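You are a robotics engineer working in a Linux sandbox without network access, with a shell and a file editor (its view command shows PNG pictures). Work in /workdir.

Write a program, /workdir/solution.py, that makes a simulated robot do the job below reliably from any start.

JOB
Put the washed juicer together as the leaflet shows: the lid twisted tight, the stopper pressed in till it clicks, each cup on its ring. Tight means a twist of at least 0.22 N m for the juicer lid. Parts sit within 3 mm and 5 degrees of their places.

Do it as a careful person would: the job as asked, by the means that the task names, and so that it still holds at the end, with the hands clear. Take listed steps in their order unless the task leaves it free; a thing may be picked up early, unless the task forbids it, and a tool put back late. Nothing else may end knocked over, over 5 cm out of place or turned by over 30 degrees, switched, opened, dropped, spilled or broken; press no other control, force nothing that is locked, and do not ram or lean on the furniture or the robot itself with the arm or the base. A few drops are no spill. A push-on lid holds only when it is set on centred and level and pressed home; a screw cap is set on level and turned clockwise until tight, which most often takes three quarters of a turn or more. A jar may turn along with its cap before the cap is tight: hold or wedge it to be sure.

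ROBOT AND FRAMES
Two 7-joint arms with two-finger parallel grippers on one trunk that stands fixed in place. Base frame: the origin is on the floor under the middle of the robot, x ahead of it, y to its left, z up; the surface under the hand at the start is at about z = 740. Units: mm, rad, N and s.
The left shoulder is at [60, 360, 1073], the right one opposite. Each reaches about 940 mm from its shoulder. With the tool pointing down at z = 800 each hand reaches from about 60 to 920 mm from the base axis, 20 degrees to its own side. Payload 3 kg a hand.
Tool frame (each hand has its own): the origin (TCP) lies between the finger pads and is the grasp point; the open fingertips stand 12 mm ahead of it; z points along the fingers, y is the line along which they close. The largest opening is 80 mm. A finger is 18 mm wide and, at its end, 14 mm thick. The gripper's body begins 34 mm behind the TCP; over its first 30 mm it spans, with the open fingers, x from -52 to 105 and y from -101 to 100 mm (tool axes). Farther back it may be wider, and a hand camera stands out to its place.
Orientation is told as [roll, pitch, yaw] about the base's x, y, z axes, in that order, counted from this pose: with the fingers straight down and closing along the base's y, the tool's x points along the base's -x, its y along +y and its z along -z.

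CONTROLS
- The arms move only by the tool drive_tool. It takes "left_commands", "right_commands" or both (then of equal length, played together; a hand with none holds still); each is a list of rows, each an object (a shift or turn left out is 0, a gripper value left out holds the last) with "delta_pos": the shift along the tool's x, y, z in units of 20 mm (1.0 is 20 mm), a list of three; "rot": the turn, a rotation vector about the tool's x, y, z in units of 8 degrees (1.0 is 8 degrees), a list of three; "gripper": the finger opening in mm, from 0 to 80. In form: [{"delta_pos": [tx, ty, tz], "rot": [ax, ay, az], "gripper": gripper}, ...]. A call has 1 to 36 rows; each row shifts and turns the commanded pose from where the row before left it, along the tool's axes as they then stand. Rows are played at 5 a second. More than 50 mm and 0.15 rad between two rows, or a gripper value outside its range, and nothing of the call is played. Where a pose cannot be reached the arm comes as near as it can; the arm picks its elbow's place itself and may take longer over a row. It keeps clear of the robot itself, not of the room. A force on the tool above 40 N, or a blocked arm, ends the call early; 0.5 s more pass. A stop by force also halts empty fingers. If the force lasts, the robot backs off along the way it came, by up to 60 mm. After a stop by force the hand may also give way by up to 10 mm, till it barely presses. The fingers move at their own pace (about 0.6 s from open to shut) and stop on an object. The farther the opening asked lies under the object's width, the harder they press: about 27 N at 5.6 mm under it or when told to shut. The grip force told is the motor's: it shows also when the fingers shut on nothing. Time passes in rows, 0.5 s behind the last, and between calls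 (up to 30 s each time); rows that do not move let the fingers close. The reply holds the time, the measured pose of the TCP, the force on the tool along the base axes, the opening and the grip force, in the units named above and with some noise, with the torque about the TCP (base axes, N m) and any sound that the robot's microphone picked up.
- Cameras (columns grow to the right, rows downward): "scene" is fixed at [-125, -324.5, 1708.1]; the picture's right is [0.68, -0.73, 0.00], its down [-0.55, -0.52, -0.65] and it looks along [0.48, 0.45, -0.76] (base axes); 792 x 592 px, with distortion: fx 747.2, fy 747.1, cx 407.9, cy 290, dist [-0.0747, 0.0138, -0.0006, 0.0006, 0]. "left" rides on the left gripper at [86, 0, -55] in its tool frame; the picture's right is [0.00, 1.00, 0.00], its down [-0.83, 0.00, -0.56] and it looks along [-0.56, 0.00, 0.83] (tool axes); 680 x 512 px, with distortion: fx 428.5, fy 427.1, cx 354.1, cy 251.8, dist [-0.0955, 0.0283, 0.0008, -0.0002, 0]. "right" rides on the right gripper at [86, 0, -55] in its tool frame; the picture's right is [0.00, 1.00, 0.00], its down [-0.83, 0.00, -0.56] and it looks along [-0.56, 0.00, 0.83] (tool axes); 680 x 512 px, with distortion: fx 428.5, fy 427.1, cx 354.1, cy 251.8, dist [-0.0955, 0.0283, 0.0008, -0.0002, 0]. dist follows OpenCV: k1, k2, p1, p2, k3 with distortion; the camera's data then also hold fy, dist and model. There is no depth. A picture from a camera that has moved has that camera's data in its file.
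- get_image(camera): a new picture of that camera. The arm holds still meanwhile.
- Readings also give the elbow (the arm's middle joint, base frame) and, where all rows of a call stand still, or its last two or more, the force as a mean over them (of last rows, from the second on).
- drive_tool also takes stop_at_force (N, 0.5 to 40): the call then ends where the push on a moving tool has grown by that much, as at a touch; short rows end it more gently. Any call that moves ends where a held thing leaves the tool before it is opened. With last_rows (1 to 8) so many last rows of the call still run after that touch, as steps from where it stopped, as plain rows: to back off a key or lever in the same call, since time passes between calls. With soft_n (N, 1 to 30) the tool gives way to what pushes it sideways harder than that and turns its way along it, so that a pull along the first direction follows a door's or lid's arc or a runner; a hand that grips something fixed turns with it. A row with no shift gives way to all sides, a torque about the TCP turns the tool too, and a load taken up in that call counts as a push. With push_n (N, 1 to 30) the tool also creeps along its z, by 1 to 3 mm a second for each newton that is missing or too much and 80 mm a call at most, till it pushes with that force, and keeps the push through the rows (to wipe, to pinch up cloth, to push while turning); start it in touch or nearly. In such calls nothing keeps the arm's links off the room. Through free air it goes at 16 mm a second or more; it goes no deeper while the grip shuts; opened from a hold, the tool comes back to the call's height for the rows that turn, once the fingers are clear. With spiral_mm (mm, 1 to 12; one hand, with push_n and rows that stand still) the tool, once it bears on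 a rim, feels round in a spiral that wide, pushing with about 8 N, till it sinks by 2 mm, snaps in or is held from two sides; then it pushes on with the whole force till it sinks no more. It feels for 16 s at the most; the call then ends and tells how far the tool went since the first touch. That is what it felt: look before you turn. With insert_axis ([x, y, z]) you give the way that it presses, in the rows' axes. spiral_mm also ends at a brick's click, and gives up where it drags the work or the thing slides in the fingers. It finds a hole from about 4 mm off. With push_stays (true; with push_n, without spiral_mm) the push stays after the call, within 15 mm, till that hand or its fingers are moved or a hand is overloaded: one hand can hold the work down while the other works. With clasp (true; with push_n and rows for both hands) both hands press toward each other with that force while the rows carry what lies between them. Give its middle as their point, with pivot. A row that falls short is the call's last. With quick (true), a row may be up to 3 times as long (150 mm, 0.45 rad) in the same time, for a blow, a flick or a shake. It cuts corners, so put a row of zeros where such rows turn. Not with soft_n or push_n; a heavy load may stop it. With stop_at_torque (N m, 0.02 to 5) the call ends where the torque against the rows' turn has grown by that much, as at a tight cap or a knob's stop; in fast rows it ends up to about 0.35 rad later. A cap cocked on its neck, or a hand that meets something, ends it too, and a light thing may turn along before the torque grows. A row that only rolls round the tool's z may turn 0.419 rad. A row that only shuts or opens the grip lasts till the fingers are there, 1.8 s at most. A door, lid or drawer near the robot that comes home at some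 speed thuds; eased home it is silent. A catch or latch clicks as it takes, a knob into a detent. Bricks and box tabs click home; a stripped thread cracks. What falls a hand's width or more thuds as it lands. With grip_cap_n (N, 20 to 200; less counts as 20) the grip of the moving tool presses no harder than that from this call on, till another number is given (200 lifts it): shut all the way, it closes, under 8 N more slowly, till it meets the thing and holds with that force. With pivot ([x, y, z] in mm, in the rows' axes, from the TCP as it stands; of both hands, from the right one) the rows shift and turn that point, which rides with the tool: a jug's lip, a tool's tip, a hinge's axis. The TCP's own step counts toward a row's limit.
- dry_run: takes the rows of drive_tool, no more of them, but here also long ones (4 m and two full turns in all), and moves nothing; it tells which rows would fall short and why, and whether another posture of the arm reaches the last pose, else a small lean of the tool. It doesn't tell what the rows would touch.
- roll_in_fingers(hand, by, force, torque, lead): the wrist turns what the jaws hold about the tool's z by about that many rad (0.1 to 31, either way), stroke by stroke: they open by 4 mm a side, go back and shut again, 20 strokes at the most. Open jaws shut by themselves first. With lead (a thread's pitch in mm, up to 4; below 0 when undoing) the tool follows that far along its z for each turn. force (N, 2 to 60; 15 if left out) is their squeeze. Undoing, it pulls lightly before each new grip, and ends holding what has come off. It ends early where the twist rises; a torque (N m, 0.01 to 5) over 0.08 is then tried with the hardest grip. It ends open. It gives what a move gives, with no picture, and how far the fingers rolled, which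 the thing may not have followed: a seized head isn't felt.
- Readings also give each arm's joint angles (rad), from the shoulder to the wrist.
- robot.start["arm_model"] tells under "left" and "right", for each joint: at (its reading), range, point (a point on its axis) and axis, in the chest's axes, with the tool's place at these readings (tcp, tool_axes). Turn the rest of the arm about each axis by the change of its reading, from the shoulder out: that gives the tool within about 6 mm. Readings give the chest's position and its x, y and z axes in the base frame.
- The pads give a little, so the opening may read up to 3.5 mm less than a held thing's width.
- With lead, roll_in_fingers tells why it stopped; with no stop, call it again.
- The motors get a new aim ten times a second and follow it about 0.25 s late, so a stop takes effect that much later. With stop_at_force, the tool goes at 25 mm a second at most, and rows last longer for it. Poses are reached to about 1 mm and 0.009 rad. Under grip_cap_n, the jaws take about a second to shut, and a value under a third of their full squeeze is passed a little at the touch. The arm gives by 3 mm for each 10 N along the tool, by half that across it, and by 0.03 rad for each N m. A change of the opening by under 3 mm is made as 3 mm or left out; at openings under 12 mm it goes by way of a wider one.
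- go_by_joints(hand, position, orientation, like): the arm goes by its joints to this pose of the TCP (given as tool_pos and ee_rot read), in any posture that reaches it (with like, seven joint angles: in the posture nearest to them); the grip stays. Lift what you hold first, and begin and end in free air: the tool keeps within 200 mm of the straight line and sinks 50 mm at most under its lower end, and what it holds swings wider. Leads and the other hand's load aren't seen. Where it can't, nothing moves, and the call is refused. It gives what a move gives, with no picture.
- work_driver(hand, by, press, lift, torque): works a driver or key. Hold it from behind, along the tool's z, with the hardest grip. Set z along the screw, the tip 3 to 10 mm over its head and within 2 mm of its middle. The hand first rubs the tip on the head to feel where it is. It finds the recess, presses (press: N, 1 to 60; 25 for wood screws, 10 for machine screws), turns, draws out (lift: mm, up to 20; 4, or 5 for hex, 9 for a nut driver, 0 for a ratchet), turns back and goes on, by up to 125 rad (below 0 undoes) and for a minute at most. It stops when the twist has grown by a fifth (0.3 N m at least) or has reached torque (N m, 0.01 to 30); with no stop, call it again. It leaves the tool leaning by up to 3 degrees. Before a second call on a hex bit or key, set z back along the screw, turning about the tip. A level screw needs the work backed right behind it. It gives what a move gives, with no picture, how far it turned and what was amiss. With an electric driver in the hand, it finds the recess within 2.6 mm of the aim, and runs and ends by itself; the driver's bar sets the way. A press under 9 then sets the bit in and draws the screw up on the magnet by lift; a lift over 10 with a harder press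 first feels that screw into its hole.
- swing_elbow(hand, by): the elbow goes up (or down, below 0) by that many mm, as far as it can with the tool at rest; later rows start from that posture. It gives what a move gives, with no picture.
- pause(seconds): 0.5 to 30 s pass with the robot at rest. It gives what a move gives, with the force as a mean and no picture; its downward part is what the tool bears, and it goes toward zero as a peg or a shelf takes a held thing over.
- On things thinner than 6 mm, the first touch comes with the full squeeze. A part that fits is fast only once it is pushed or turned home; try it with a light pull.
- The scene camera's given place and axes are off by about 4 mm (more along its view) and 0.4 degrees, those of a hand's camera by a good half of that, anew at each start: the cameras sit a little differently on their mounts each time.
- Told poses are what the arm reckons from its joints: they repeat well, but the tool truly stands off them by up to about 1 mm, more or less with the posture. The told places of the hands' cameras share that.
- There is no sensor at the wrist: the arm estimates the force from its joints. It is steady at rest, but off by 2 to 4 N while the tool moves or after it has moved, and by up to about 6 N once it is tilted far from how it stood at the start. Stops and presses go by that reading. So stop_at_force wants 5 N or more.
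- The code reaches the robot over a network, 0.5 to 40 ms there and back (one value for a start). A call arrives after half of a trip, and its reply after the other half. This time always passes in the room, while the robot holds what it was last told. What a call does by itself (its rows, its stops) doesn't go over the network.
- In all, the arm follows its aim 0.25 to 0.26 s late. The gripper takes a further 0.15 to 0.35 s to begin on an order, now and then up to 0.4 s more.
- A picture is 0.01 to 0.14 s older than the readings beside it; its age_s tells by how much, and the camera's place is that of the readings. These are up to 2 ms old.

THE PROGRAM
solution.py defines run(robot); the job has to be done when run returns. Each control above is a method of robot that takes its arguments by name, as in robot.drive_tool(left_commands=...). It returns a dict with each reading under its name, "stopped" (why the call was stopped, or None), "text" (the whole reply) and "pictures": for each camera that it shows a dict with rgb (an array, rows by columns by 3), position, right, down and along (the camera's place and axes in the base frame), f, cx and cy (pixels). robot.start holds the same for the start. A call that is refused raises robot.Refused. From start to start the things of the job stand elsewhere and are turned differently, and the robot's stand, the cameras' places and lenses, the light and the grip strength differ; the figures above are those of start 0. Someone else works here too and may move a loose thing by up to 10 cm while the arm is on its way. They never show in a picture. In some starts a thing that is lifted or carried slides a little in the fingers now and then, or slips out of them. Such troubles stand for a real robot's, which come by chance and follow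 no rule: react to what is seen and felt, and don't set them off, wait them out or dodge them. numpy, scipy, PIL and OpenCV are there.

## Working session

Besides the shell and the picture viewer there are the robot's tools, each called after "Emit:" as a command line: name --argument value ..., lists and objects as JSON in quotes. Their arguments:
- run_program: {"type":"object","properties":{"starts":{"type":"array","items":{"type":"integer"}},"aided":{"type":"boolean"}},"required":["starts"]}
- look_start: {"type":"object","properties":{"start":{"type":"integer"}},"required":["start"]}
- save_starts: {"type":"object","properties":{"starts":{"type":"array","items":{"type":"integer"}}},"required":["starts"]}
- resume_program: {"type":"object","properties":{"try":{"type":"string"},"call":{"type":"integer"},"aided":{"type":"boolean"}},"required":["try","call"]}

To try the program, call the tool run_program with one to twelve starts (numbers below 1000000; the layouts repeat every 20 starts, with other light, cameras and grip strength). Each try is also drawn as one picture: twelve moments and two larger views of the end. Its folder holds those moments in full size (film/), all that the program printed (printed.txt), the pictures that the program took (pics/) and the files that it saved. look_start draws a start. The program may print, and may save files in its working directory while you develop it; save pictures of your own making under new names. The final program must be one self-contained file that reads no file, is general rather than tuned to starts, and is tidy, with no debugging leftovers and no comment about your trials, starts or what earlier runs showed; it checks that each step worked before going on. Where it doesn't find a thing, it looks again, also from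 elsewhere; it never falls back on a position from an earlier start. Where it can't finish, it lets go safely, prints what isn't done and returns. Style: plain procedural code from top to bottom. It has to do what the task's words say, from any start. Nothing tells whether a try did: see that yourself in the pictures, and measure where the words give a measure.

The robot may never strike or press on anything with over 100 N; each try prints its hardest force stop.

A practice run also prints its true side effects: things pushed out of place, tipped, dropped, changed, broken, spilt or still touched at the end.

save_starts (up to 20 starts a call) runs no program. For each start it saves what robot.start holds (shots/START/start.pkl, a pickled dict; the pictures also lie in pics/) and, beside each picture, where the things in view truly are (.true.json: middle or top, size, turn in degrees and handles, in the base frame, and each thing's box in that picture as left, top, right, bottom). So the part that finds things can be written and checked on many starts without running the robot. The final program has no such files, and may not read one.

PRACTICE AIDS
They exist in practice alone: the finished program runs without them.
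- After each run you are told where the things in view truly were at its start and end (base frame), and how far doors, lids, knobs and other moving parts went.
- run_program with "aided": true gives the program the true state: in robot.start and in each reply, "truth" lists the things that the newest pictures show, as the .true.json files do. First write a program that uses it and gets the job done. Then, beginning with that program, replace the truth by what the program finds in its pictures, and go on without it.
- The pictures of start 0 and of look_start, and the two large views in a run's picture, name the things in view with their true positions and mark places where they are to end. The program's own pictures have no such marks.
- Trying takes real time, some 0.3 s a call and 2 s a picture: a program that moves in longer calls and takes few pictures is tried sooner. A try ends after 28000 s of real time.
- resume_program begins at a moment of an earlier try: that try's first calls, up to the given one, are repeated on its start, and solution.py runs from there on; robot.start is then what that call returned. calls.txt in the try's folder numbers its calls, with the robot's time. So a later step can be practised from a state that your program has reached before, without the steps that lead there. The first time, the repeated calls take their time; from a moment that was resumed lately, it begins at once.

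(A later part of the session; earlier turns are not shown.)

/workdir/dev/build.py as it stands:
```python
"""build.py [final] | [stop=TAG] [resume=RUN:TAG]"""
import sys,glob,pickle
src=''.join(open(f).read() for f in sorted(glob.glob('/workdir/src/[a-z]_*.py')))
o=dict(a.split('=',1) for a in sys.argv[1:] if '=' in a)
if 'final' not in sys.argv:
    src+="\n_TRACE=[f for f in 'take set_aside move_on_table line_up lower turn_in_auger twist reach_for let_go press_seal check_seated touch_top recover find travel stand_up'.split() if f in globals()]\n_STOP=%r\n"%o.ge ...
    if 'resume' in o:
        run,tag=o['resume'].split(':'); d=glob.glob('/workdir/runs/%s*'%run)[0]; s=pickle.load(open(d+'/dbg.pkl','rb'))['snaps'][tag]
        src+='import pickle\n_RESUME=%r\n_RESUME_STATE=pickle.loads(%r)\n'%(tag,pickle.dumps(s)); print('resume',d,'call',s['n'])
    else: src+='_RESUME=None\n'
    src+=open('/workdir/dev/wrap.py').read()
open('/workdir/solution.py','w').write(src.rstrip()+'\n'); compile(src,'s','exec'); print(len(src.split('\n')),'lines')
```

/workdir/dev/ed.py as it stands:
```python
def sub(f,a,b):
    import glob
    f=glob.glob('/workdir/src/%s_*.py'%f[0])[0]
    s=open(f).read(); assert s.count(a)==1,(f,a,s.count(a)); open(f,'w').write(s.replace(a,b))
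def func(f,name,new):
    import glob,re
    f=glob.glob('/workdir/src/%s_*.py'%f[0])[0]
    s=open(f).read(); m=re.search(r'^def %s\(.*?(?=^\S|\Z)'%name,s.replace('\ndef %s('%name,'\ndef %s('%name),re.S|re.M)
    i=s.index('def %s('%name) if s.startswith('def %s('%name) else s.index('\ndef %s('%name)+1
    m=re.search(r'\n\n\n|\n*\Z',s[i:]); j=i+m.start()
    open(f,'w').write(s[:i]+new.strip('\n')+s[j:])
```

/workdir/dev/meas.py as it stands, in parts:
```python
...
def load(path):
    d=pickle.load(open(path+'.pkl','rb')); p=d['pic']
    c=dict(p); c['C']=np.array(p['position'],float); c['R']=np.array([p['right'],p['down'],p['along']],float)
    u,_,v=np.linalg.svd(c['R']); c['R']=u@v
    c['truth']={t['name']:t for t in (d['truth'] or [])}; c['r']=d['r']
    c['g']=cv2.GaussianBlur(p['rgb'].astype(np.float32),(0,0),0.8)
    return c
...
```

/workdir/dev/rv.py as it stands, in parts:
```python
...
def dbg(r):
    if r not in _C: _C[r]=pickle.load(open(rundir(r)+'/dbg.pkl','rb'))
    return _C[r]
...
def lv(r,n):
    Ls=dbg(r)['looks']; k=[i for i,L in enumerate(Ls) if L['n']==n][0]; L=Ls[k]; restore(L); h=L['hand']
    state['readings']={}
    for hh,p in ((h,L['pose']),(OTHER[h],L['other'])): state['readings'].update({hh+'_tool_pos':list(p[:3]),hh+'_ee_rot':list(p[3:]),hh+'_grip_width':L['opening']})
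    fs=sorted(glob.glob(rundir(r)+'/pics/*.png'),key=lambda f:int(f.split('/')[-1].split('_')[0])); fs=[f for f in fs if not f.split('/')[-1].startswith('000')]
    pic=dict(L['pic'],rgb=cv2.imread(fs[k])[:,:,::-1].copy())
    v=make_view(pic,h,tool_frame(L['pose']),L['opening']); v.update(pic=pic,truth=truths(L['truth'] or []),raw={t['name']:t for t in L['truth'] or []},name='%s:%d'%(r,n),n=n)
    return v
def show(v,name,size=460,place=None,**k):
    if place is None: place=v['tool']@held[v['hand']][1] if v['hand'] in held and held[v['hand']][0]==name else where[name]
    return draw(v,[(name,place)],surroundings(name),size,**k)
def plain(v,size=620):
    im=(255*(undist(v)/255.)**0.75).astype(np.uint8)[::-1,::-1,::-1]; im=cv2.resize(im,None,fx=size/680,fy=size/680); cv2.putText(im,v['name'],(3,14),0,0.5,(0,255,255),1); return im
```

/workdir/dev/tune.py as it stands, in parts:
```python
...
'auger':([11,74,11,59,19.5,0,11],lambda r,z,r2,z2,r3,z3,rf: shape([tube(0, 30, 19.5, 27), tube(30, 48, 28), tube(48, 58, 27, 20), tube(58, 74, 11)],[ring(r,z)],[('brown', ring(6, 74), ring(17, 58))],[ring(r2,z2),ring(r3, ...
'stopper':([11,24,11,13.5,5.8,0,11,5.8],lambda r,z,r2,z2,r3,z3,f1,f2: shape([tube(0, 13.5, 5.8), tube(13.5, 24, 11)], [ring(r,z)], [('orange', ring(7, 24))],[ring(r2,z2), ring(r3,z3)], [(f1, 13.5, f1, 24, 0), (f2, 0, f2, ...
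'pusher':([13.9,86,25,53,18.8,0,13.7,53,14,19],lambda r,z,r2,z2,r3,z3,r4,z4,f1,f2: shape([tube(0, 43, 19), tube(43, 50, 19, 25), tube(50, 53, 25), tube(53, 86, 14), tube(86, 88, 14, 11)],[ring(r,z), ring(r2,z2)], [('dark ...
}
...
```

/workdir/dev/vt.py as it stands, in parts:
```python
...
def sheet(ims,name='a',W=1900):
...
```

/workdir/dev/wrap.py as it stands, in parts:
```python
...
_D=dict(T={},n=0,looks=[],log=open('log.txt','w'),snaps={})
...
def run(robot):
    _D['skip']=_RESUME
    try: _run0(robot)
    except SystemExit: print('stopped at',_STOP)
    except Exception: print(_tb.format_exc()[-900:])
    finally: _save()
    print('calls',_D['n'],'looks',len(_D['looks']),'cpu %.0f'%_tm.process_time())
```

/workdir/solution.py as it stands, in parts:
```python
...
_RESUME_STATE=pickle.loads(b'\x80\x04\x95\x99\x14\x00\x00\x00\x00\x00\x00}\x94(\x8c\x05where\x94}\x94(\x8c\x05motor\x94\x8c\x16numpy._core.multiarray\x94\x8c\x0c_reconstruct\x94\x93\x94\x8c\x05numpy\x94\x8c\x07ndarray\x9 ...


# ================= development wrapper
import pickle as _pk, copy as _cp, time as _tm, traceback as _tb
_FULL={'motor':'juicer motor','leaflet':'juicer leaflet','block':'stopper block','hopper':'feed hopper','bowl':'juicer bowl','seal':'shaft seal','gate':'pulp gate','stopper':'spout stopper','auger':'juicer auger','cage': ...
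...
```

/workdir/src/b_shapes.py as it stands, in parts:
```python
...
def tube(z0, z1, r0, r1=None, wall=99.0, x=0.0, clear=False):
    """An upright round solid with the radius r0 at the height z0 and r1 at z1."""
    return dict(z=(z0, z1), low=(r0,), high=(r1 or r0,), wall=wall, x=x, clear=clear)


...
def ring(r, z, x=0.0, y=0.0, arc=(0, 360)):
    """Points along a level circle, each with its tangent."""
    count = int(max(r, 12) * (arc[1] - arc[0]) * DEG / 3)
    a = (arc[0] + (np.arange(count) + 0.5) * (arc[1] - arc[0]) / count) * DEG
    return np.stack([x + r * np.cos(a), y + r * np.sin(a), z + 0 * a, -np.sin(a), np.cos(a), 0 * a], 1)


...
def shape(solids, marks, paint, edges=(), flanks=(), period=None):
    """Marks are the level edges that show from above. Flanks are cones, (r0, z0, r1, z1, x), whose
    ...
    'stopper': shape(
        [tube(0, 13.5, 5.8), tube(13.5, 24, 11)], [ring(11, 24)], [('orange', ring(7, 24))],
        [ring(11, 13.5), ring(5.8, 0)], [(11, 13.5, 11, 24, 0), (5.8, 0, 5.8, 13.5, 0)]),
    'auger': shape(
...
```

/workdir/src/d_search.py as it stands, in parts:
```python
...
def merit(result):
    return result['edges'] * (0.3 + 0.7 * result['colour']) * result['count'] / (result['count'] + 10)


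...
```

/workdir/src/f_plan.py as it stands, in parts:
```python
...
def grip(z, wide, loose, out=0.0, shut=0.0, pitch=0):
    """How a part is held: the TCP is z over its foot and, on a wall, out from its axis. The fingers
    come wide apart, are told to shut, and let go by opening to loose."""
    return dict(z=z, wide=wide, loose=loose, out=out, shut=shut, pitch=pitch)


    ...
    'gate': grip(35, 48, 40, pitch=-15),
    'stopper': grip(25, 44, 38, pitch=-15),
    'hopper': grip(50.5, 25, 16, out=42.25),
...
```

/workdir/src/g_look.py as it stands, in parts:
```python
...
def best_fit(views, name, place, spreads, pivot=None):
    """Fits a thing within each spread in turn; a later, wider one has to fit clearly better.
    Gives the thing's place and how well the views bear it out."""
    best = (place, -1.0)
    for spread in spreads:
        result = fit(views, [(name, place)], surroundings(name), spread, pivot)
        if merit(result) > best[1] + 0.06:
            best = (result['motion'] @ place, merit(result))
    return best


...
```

View /workdir/pics/a.png

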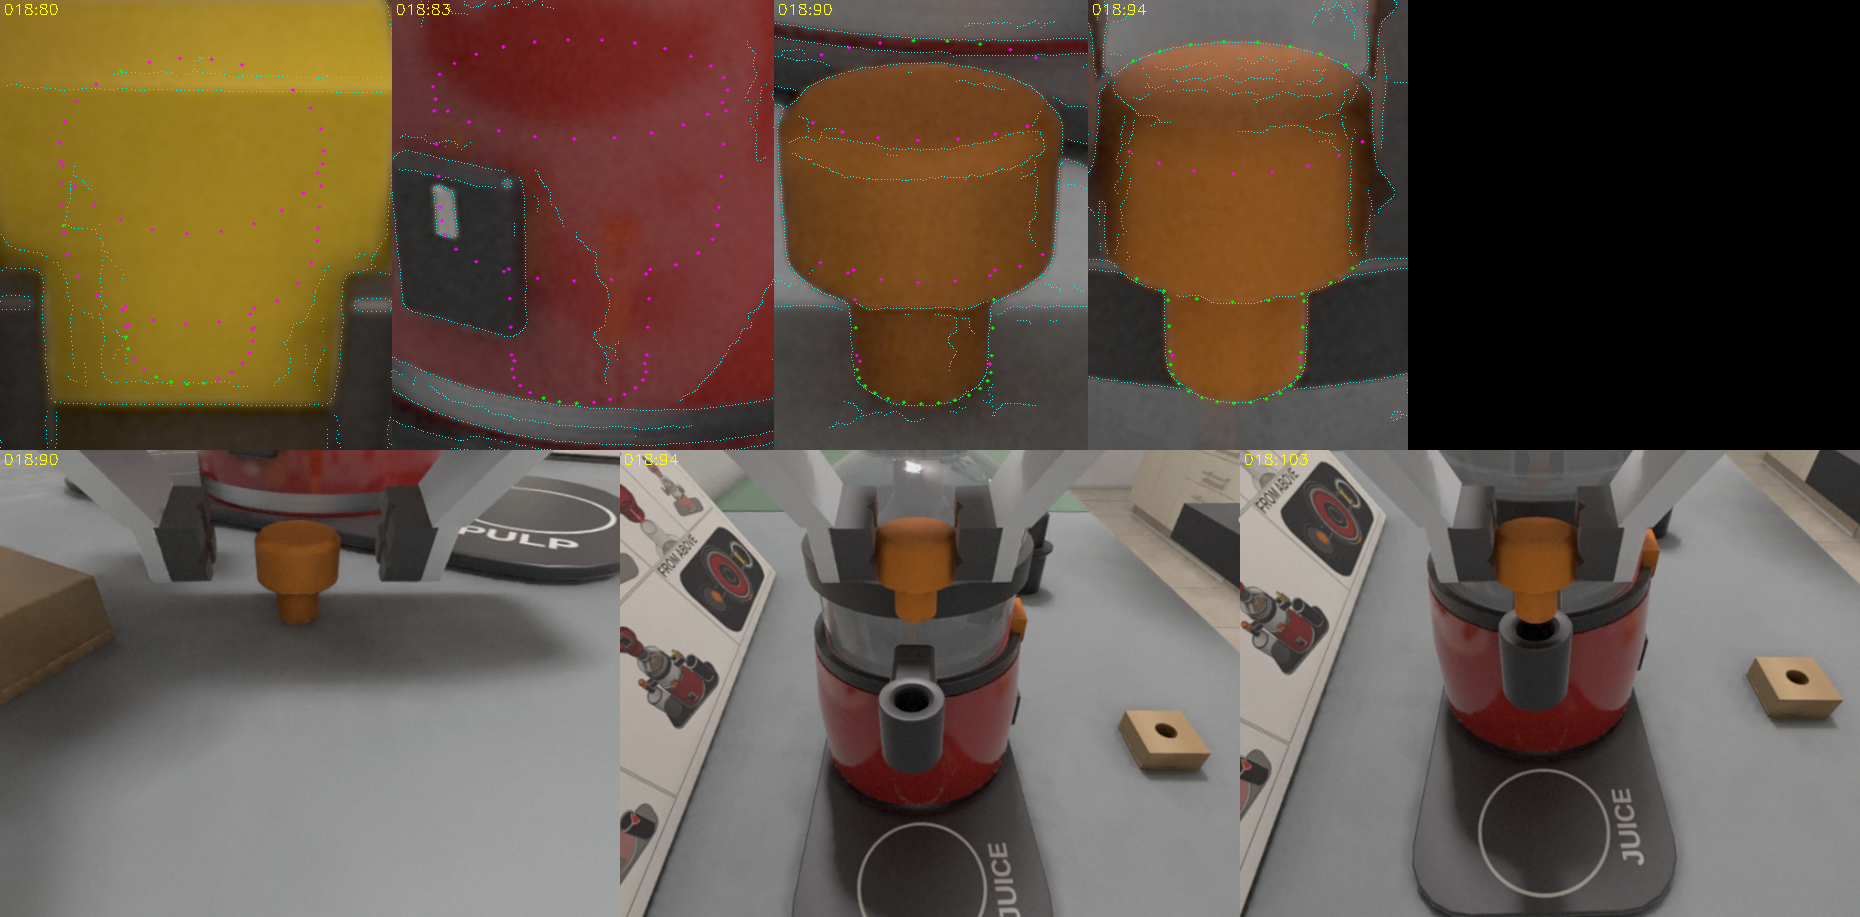

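```bash
cd /workdir/dev && export OMP_NUM_THREADS=1 OPENBLAS_NUM_THREADS=1 && ls ../runs/018_start28/pics | head -8; sed -i "s/fs=\[f for f in fs if not f.split('\/')\[-1\].startswith('000')\]/fs=fs[-len(Ls):]/" rv.py && cat > t10.py <<'E'
from rv import *
ims=[]
for n in (80,83,90):
    v=lv('018',n)
    ims+=[show(v,'stopper',600,v['truth']['stopper'] if n<94 else None)]
for n in (103,114): ims+=[plain(lv('018',n),620)]
sheet(ims)
E
python t10.py; python tune.py 018 stopper
```

```text
239_left.json
239_left.png
246_right.json
246_right.png
250_right.json
250_right.png
257_right.json
257_right.png
3 views
   (False, 0) 1 [-0.21  0.87 -0.3   0.56]
   (False, 3) 1 [-0.78  0.68 -1.13  0.64]
   (True, 0) 1 [ 1.02  0.82 -0.56  0.43]
[10.79, 23.49, 10.92, 12.59, 5.64, -0.33, 10.97, 5.92]
[10.79, 22.9, 10.91, 11.91, 5.72, -0.43, 10.96, 5.88]
[10.83, 22.52, 10.99, 11.89, 5.69, -0.17, 10.99, 5.9]
   (False, 0) 1 [ 0.12  0.87 -0.72  0.69]
   (False, 3) 1 [-0.02  0.66 -0.06  0.7 ]
   (True, 0) 1 [ 0.49  0.82 -0.13  0.63]
[10.95, 22.21, 11.03, 11.86, 5.69, 0.18, 11.0, 5.9]
```

View /workdir/pics/a.png

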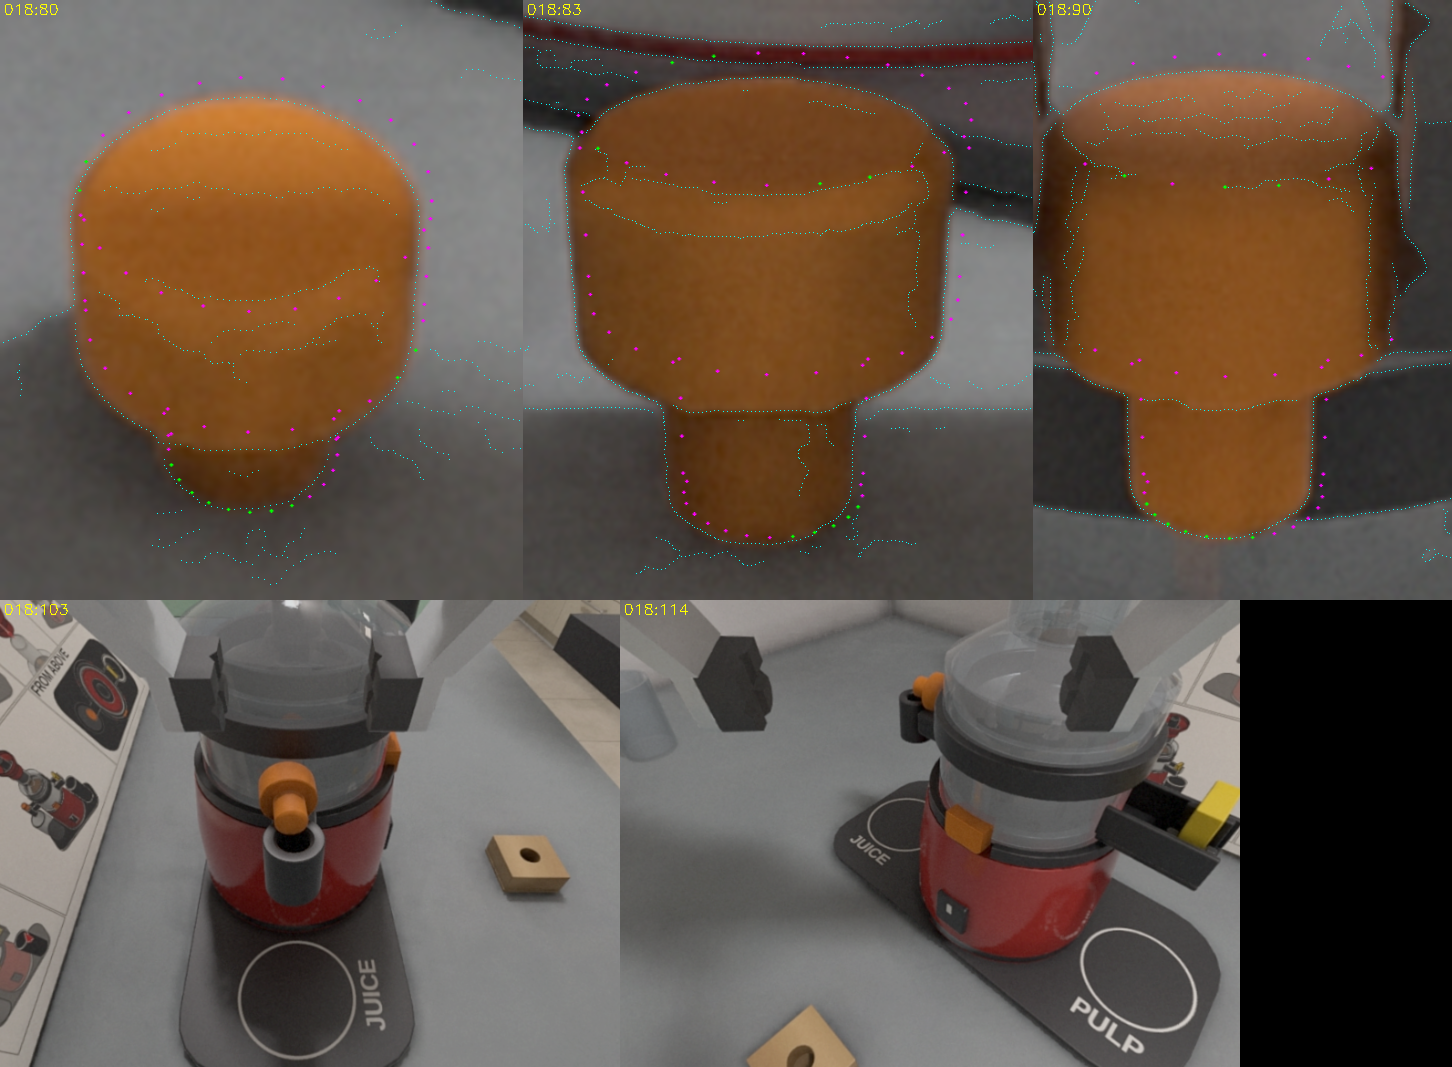

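```bash
cd /workdir/dev && export OMP_NUM_THREADS=1 OPENBLAS_NUM_THREADS=1 && python - <<'E'
s=open('tune.py').read()
i=s.index("'stopper':"); j=s.index("'pusher':")
s=s[:i]+"""'stopper':([11,21.5,9.2,24,11,11.6,5.7,0,11,5.9],lambda r,z,r1,z1,r2,z2,r3,z3,f1,f2: shape([tube(0, 11.5, 5.8), tube(11.5, 21.5, 11), tube(21.5, 24, 11, 9)], [ring(r,z)], [('orange', ring(7, 24))],[ring(r1,z1),ring(r2,z2), ring(r3,z3)], [(f1, 11.5, f1, 21.5, 0), (f2, 0, f2, 11.5, 0)])),\n"""+s[j:]
open('tune.py','w').write(s)
s=open('wrap.py').read().replace("    _D['skip']=_RESUME\n","    _D['skip']=_RESUME; _D['n']=_RESUME_STATE['n'] if _RESUME else 0\n"); open('wrap.py','w').write(s)
import pickle
d=pickle.load(open('/workdir/runs/018_start28/dbg.pkl','rb'))
for s in d['snaps'].values(): s['n']+=209
pickle.dump(d,open('/workdir/runs/018_start28/dbg.pkl','wb'))
E
python tune.py 018 stopper; sed -n '1,2p;282,286p' ../runs/018_start28/calls.txt | cut -c1-150
```

```text
3 views
   (False, 0) 1 [ 0.43  0.87 -0.8   0.72]
   (False, 3) 1 [-0.04  0.63 -0.    0.71]
   (True, 0) 1 [ 1.5   0.83 -0.88  0.68]
[11.13, 21.56, 9.42, 23.39, 10.99, 11.49, 5.7, -0.08, 11.04, 5.92]
[11.13, 21.6, 9.5, 23.36, 10.99, 11.5, 5.72, -0.06, 11.05, 5.93]
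[11.1, 21.64, 9.47, 23.35, 11.0, 11.52, 5.73, -0.04, 11.05, 5.93]
   (False, 0) 1 [-0.23  0.88 -0.25  0.88]
   (False, 3) 1 [0.   0.64 0.17 0.75]
   (True, 0) 1 [0.32 0.81 0.   0.68]
[11.09, 21.66, 9.45, 23.34, 11.0, 11.52, 5.73, -0.04, 11.05, 5.93]
1 0.1 s dry_run
2 3.6 s drive_tool
282 388.3 s drive_tool
283 388.3 s get_image
284 388.8 s dry_run
285 394.3 s drive_tool
286 395.5 s drive_tool
```

```bash
cd /workdir/dev && python - <<'E'
from ed import *
sub('b','''        [tube(0, 13.5, 5.8), tube(13.5, 24, 11)], [ring(11, 24)], [('orange', ring(7, 24))],
        [ring(11, 13.5), ring(5.8, 0)], [(11, 13.5, 11, 24, 0), (5.8, 0, 5.8, 13.5, 0)]),''','''        [tube(0, 11.5, 5.8), tube(11.5, 21.5, 11), tube(21.5, 24, 11, 9)], [ring(11.1, 21.6)], [('orange', ring(7, 24))],
        [ring(9.4, 23.4), ring(11, 11.5), ring(5.7, 0)], [(11, 11.5, 11, 21.5, 0), (5.9, 0, 5.9, 11.5, 0)]),''')
sub('g',"if merit(result) > best[1] + 0.06:","if merit(result) > best[1] + 0.1:")
sub('f',"'stopper': grip(25, 44, 38, pitch=-15)","'stopper': grip(26, 44, 38, pitch=-15)")
E
cd .. && sed -i "s/'stopper': grip(26,/'stopper': grip(25,/" src/f_plan.py && python dev/build.py resume=018_start28:'put_on stopper'
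```

```text
resume /workdir/runs/018_start28 call 283
1466 lines
```

Emit:
resume_program --try "018_start28" --call 283 --aided true

```text
start 28: the program ran to its end; ended at 623 s after 160 calls; force stops 0; side effects: none; picture: runs/019_start28/film.png
truly, at the start (base frame, mm): juicer motor middle [655.0, 97.0, 803.0], turned -88.0 degrees; juicer bowl middle [821.0, 394.0, 765.0], turned 0.0 degrees; shaft seal middle [479.0, 172.0, 746.0], turned -111.0 degrees; sweeper cage middle [538.0, 336.0, 767.0], turned -156.0 degrees; juice strainer middle [409.0, 536.0, 772.0], turned 94.0 degrees; juicer auger middle [489.0, -51.0, 777.0], turned 144.0 degrees; feed hopper middle [671.0, -340.0, 762.0], turned -155.0 degrees; food pusher middle [531.0, -148.0, 784.0], turned -12.0 degrees; pulp gate middle [415.0, 186.0, 756.0], turned -77.0 degrees; juice cup middle [542.0, 490.0, 778.0], turned 154.0 degrees; pulp cup middle [512.0, -338.0, 778.0], turned 75.0 degrees; juicer lid middle [653.0, -164.0, 787.0], turned 78.0 degrees; spout stopper middle [539.0, 43.0, 752.0], turned -1.0 degrees; stopper block middle [485.0, 100.0, 749.0], turned -90.0 degrees
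truly, at the end (base frame, mm): juicer motor middle [655.0, 97.0, 803.0], turned -88.0 degrees; juicer bowl middle [652.0, 100.0, 860.0], turned -91.0 degrees; sweeper cage middle [656.0, 97.0, 866.0], turned 176.0 degrees; juice strainer middle [655.0, 97.0, 871.0], turned 39.0 degrees; juicer auger middle [655.0, 97.0, 885.0], turned 145.0 degrees; feed hopper middle [656.0, 97.0, 980.0], turned -124.0 degrees; food pusher middle [656.0, 97.0, 972.0], turned -13.0 degrees; pulp gate middle [654.0, 15.0, 864.0], turned -91.0 degrees; juice cup middle [653.0, 197.0, 785.0], turned -85.0 degrees; pulp cup middle [658.0, -3.0, 785.0], turned -13.0 degrees; juicer lid middle [656.0, 97.0, 922.0], turned -103.0 degrees; spout stopper middle [657.0, 185.0, 865.0], turned -125.0 degrees
The juicer is put together.
calls 443 looks 25 cpu 10
```

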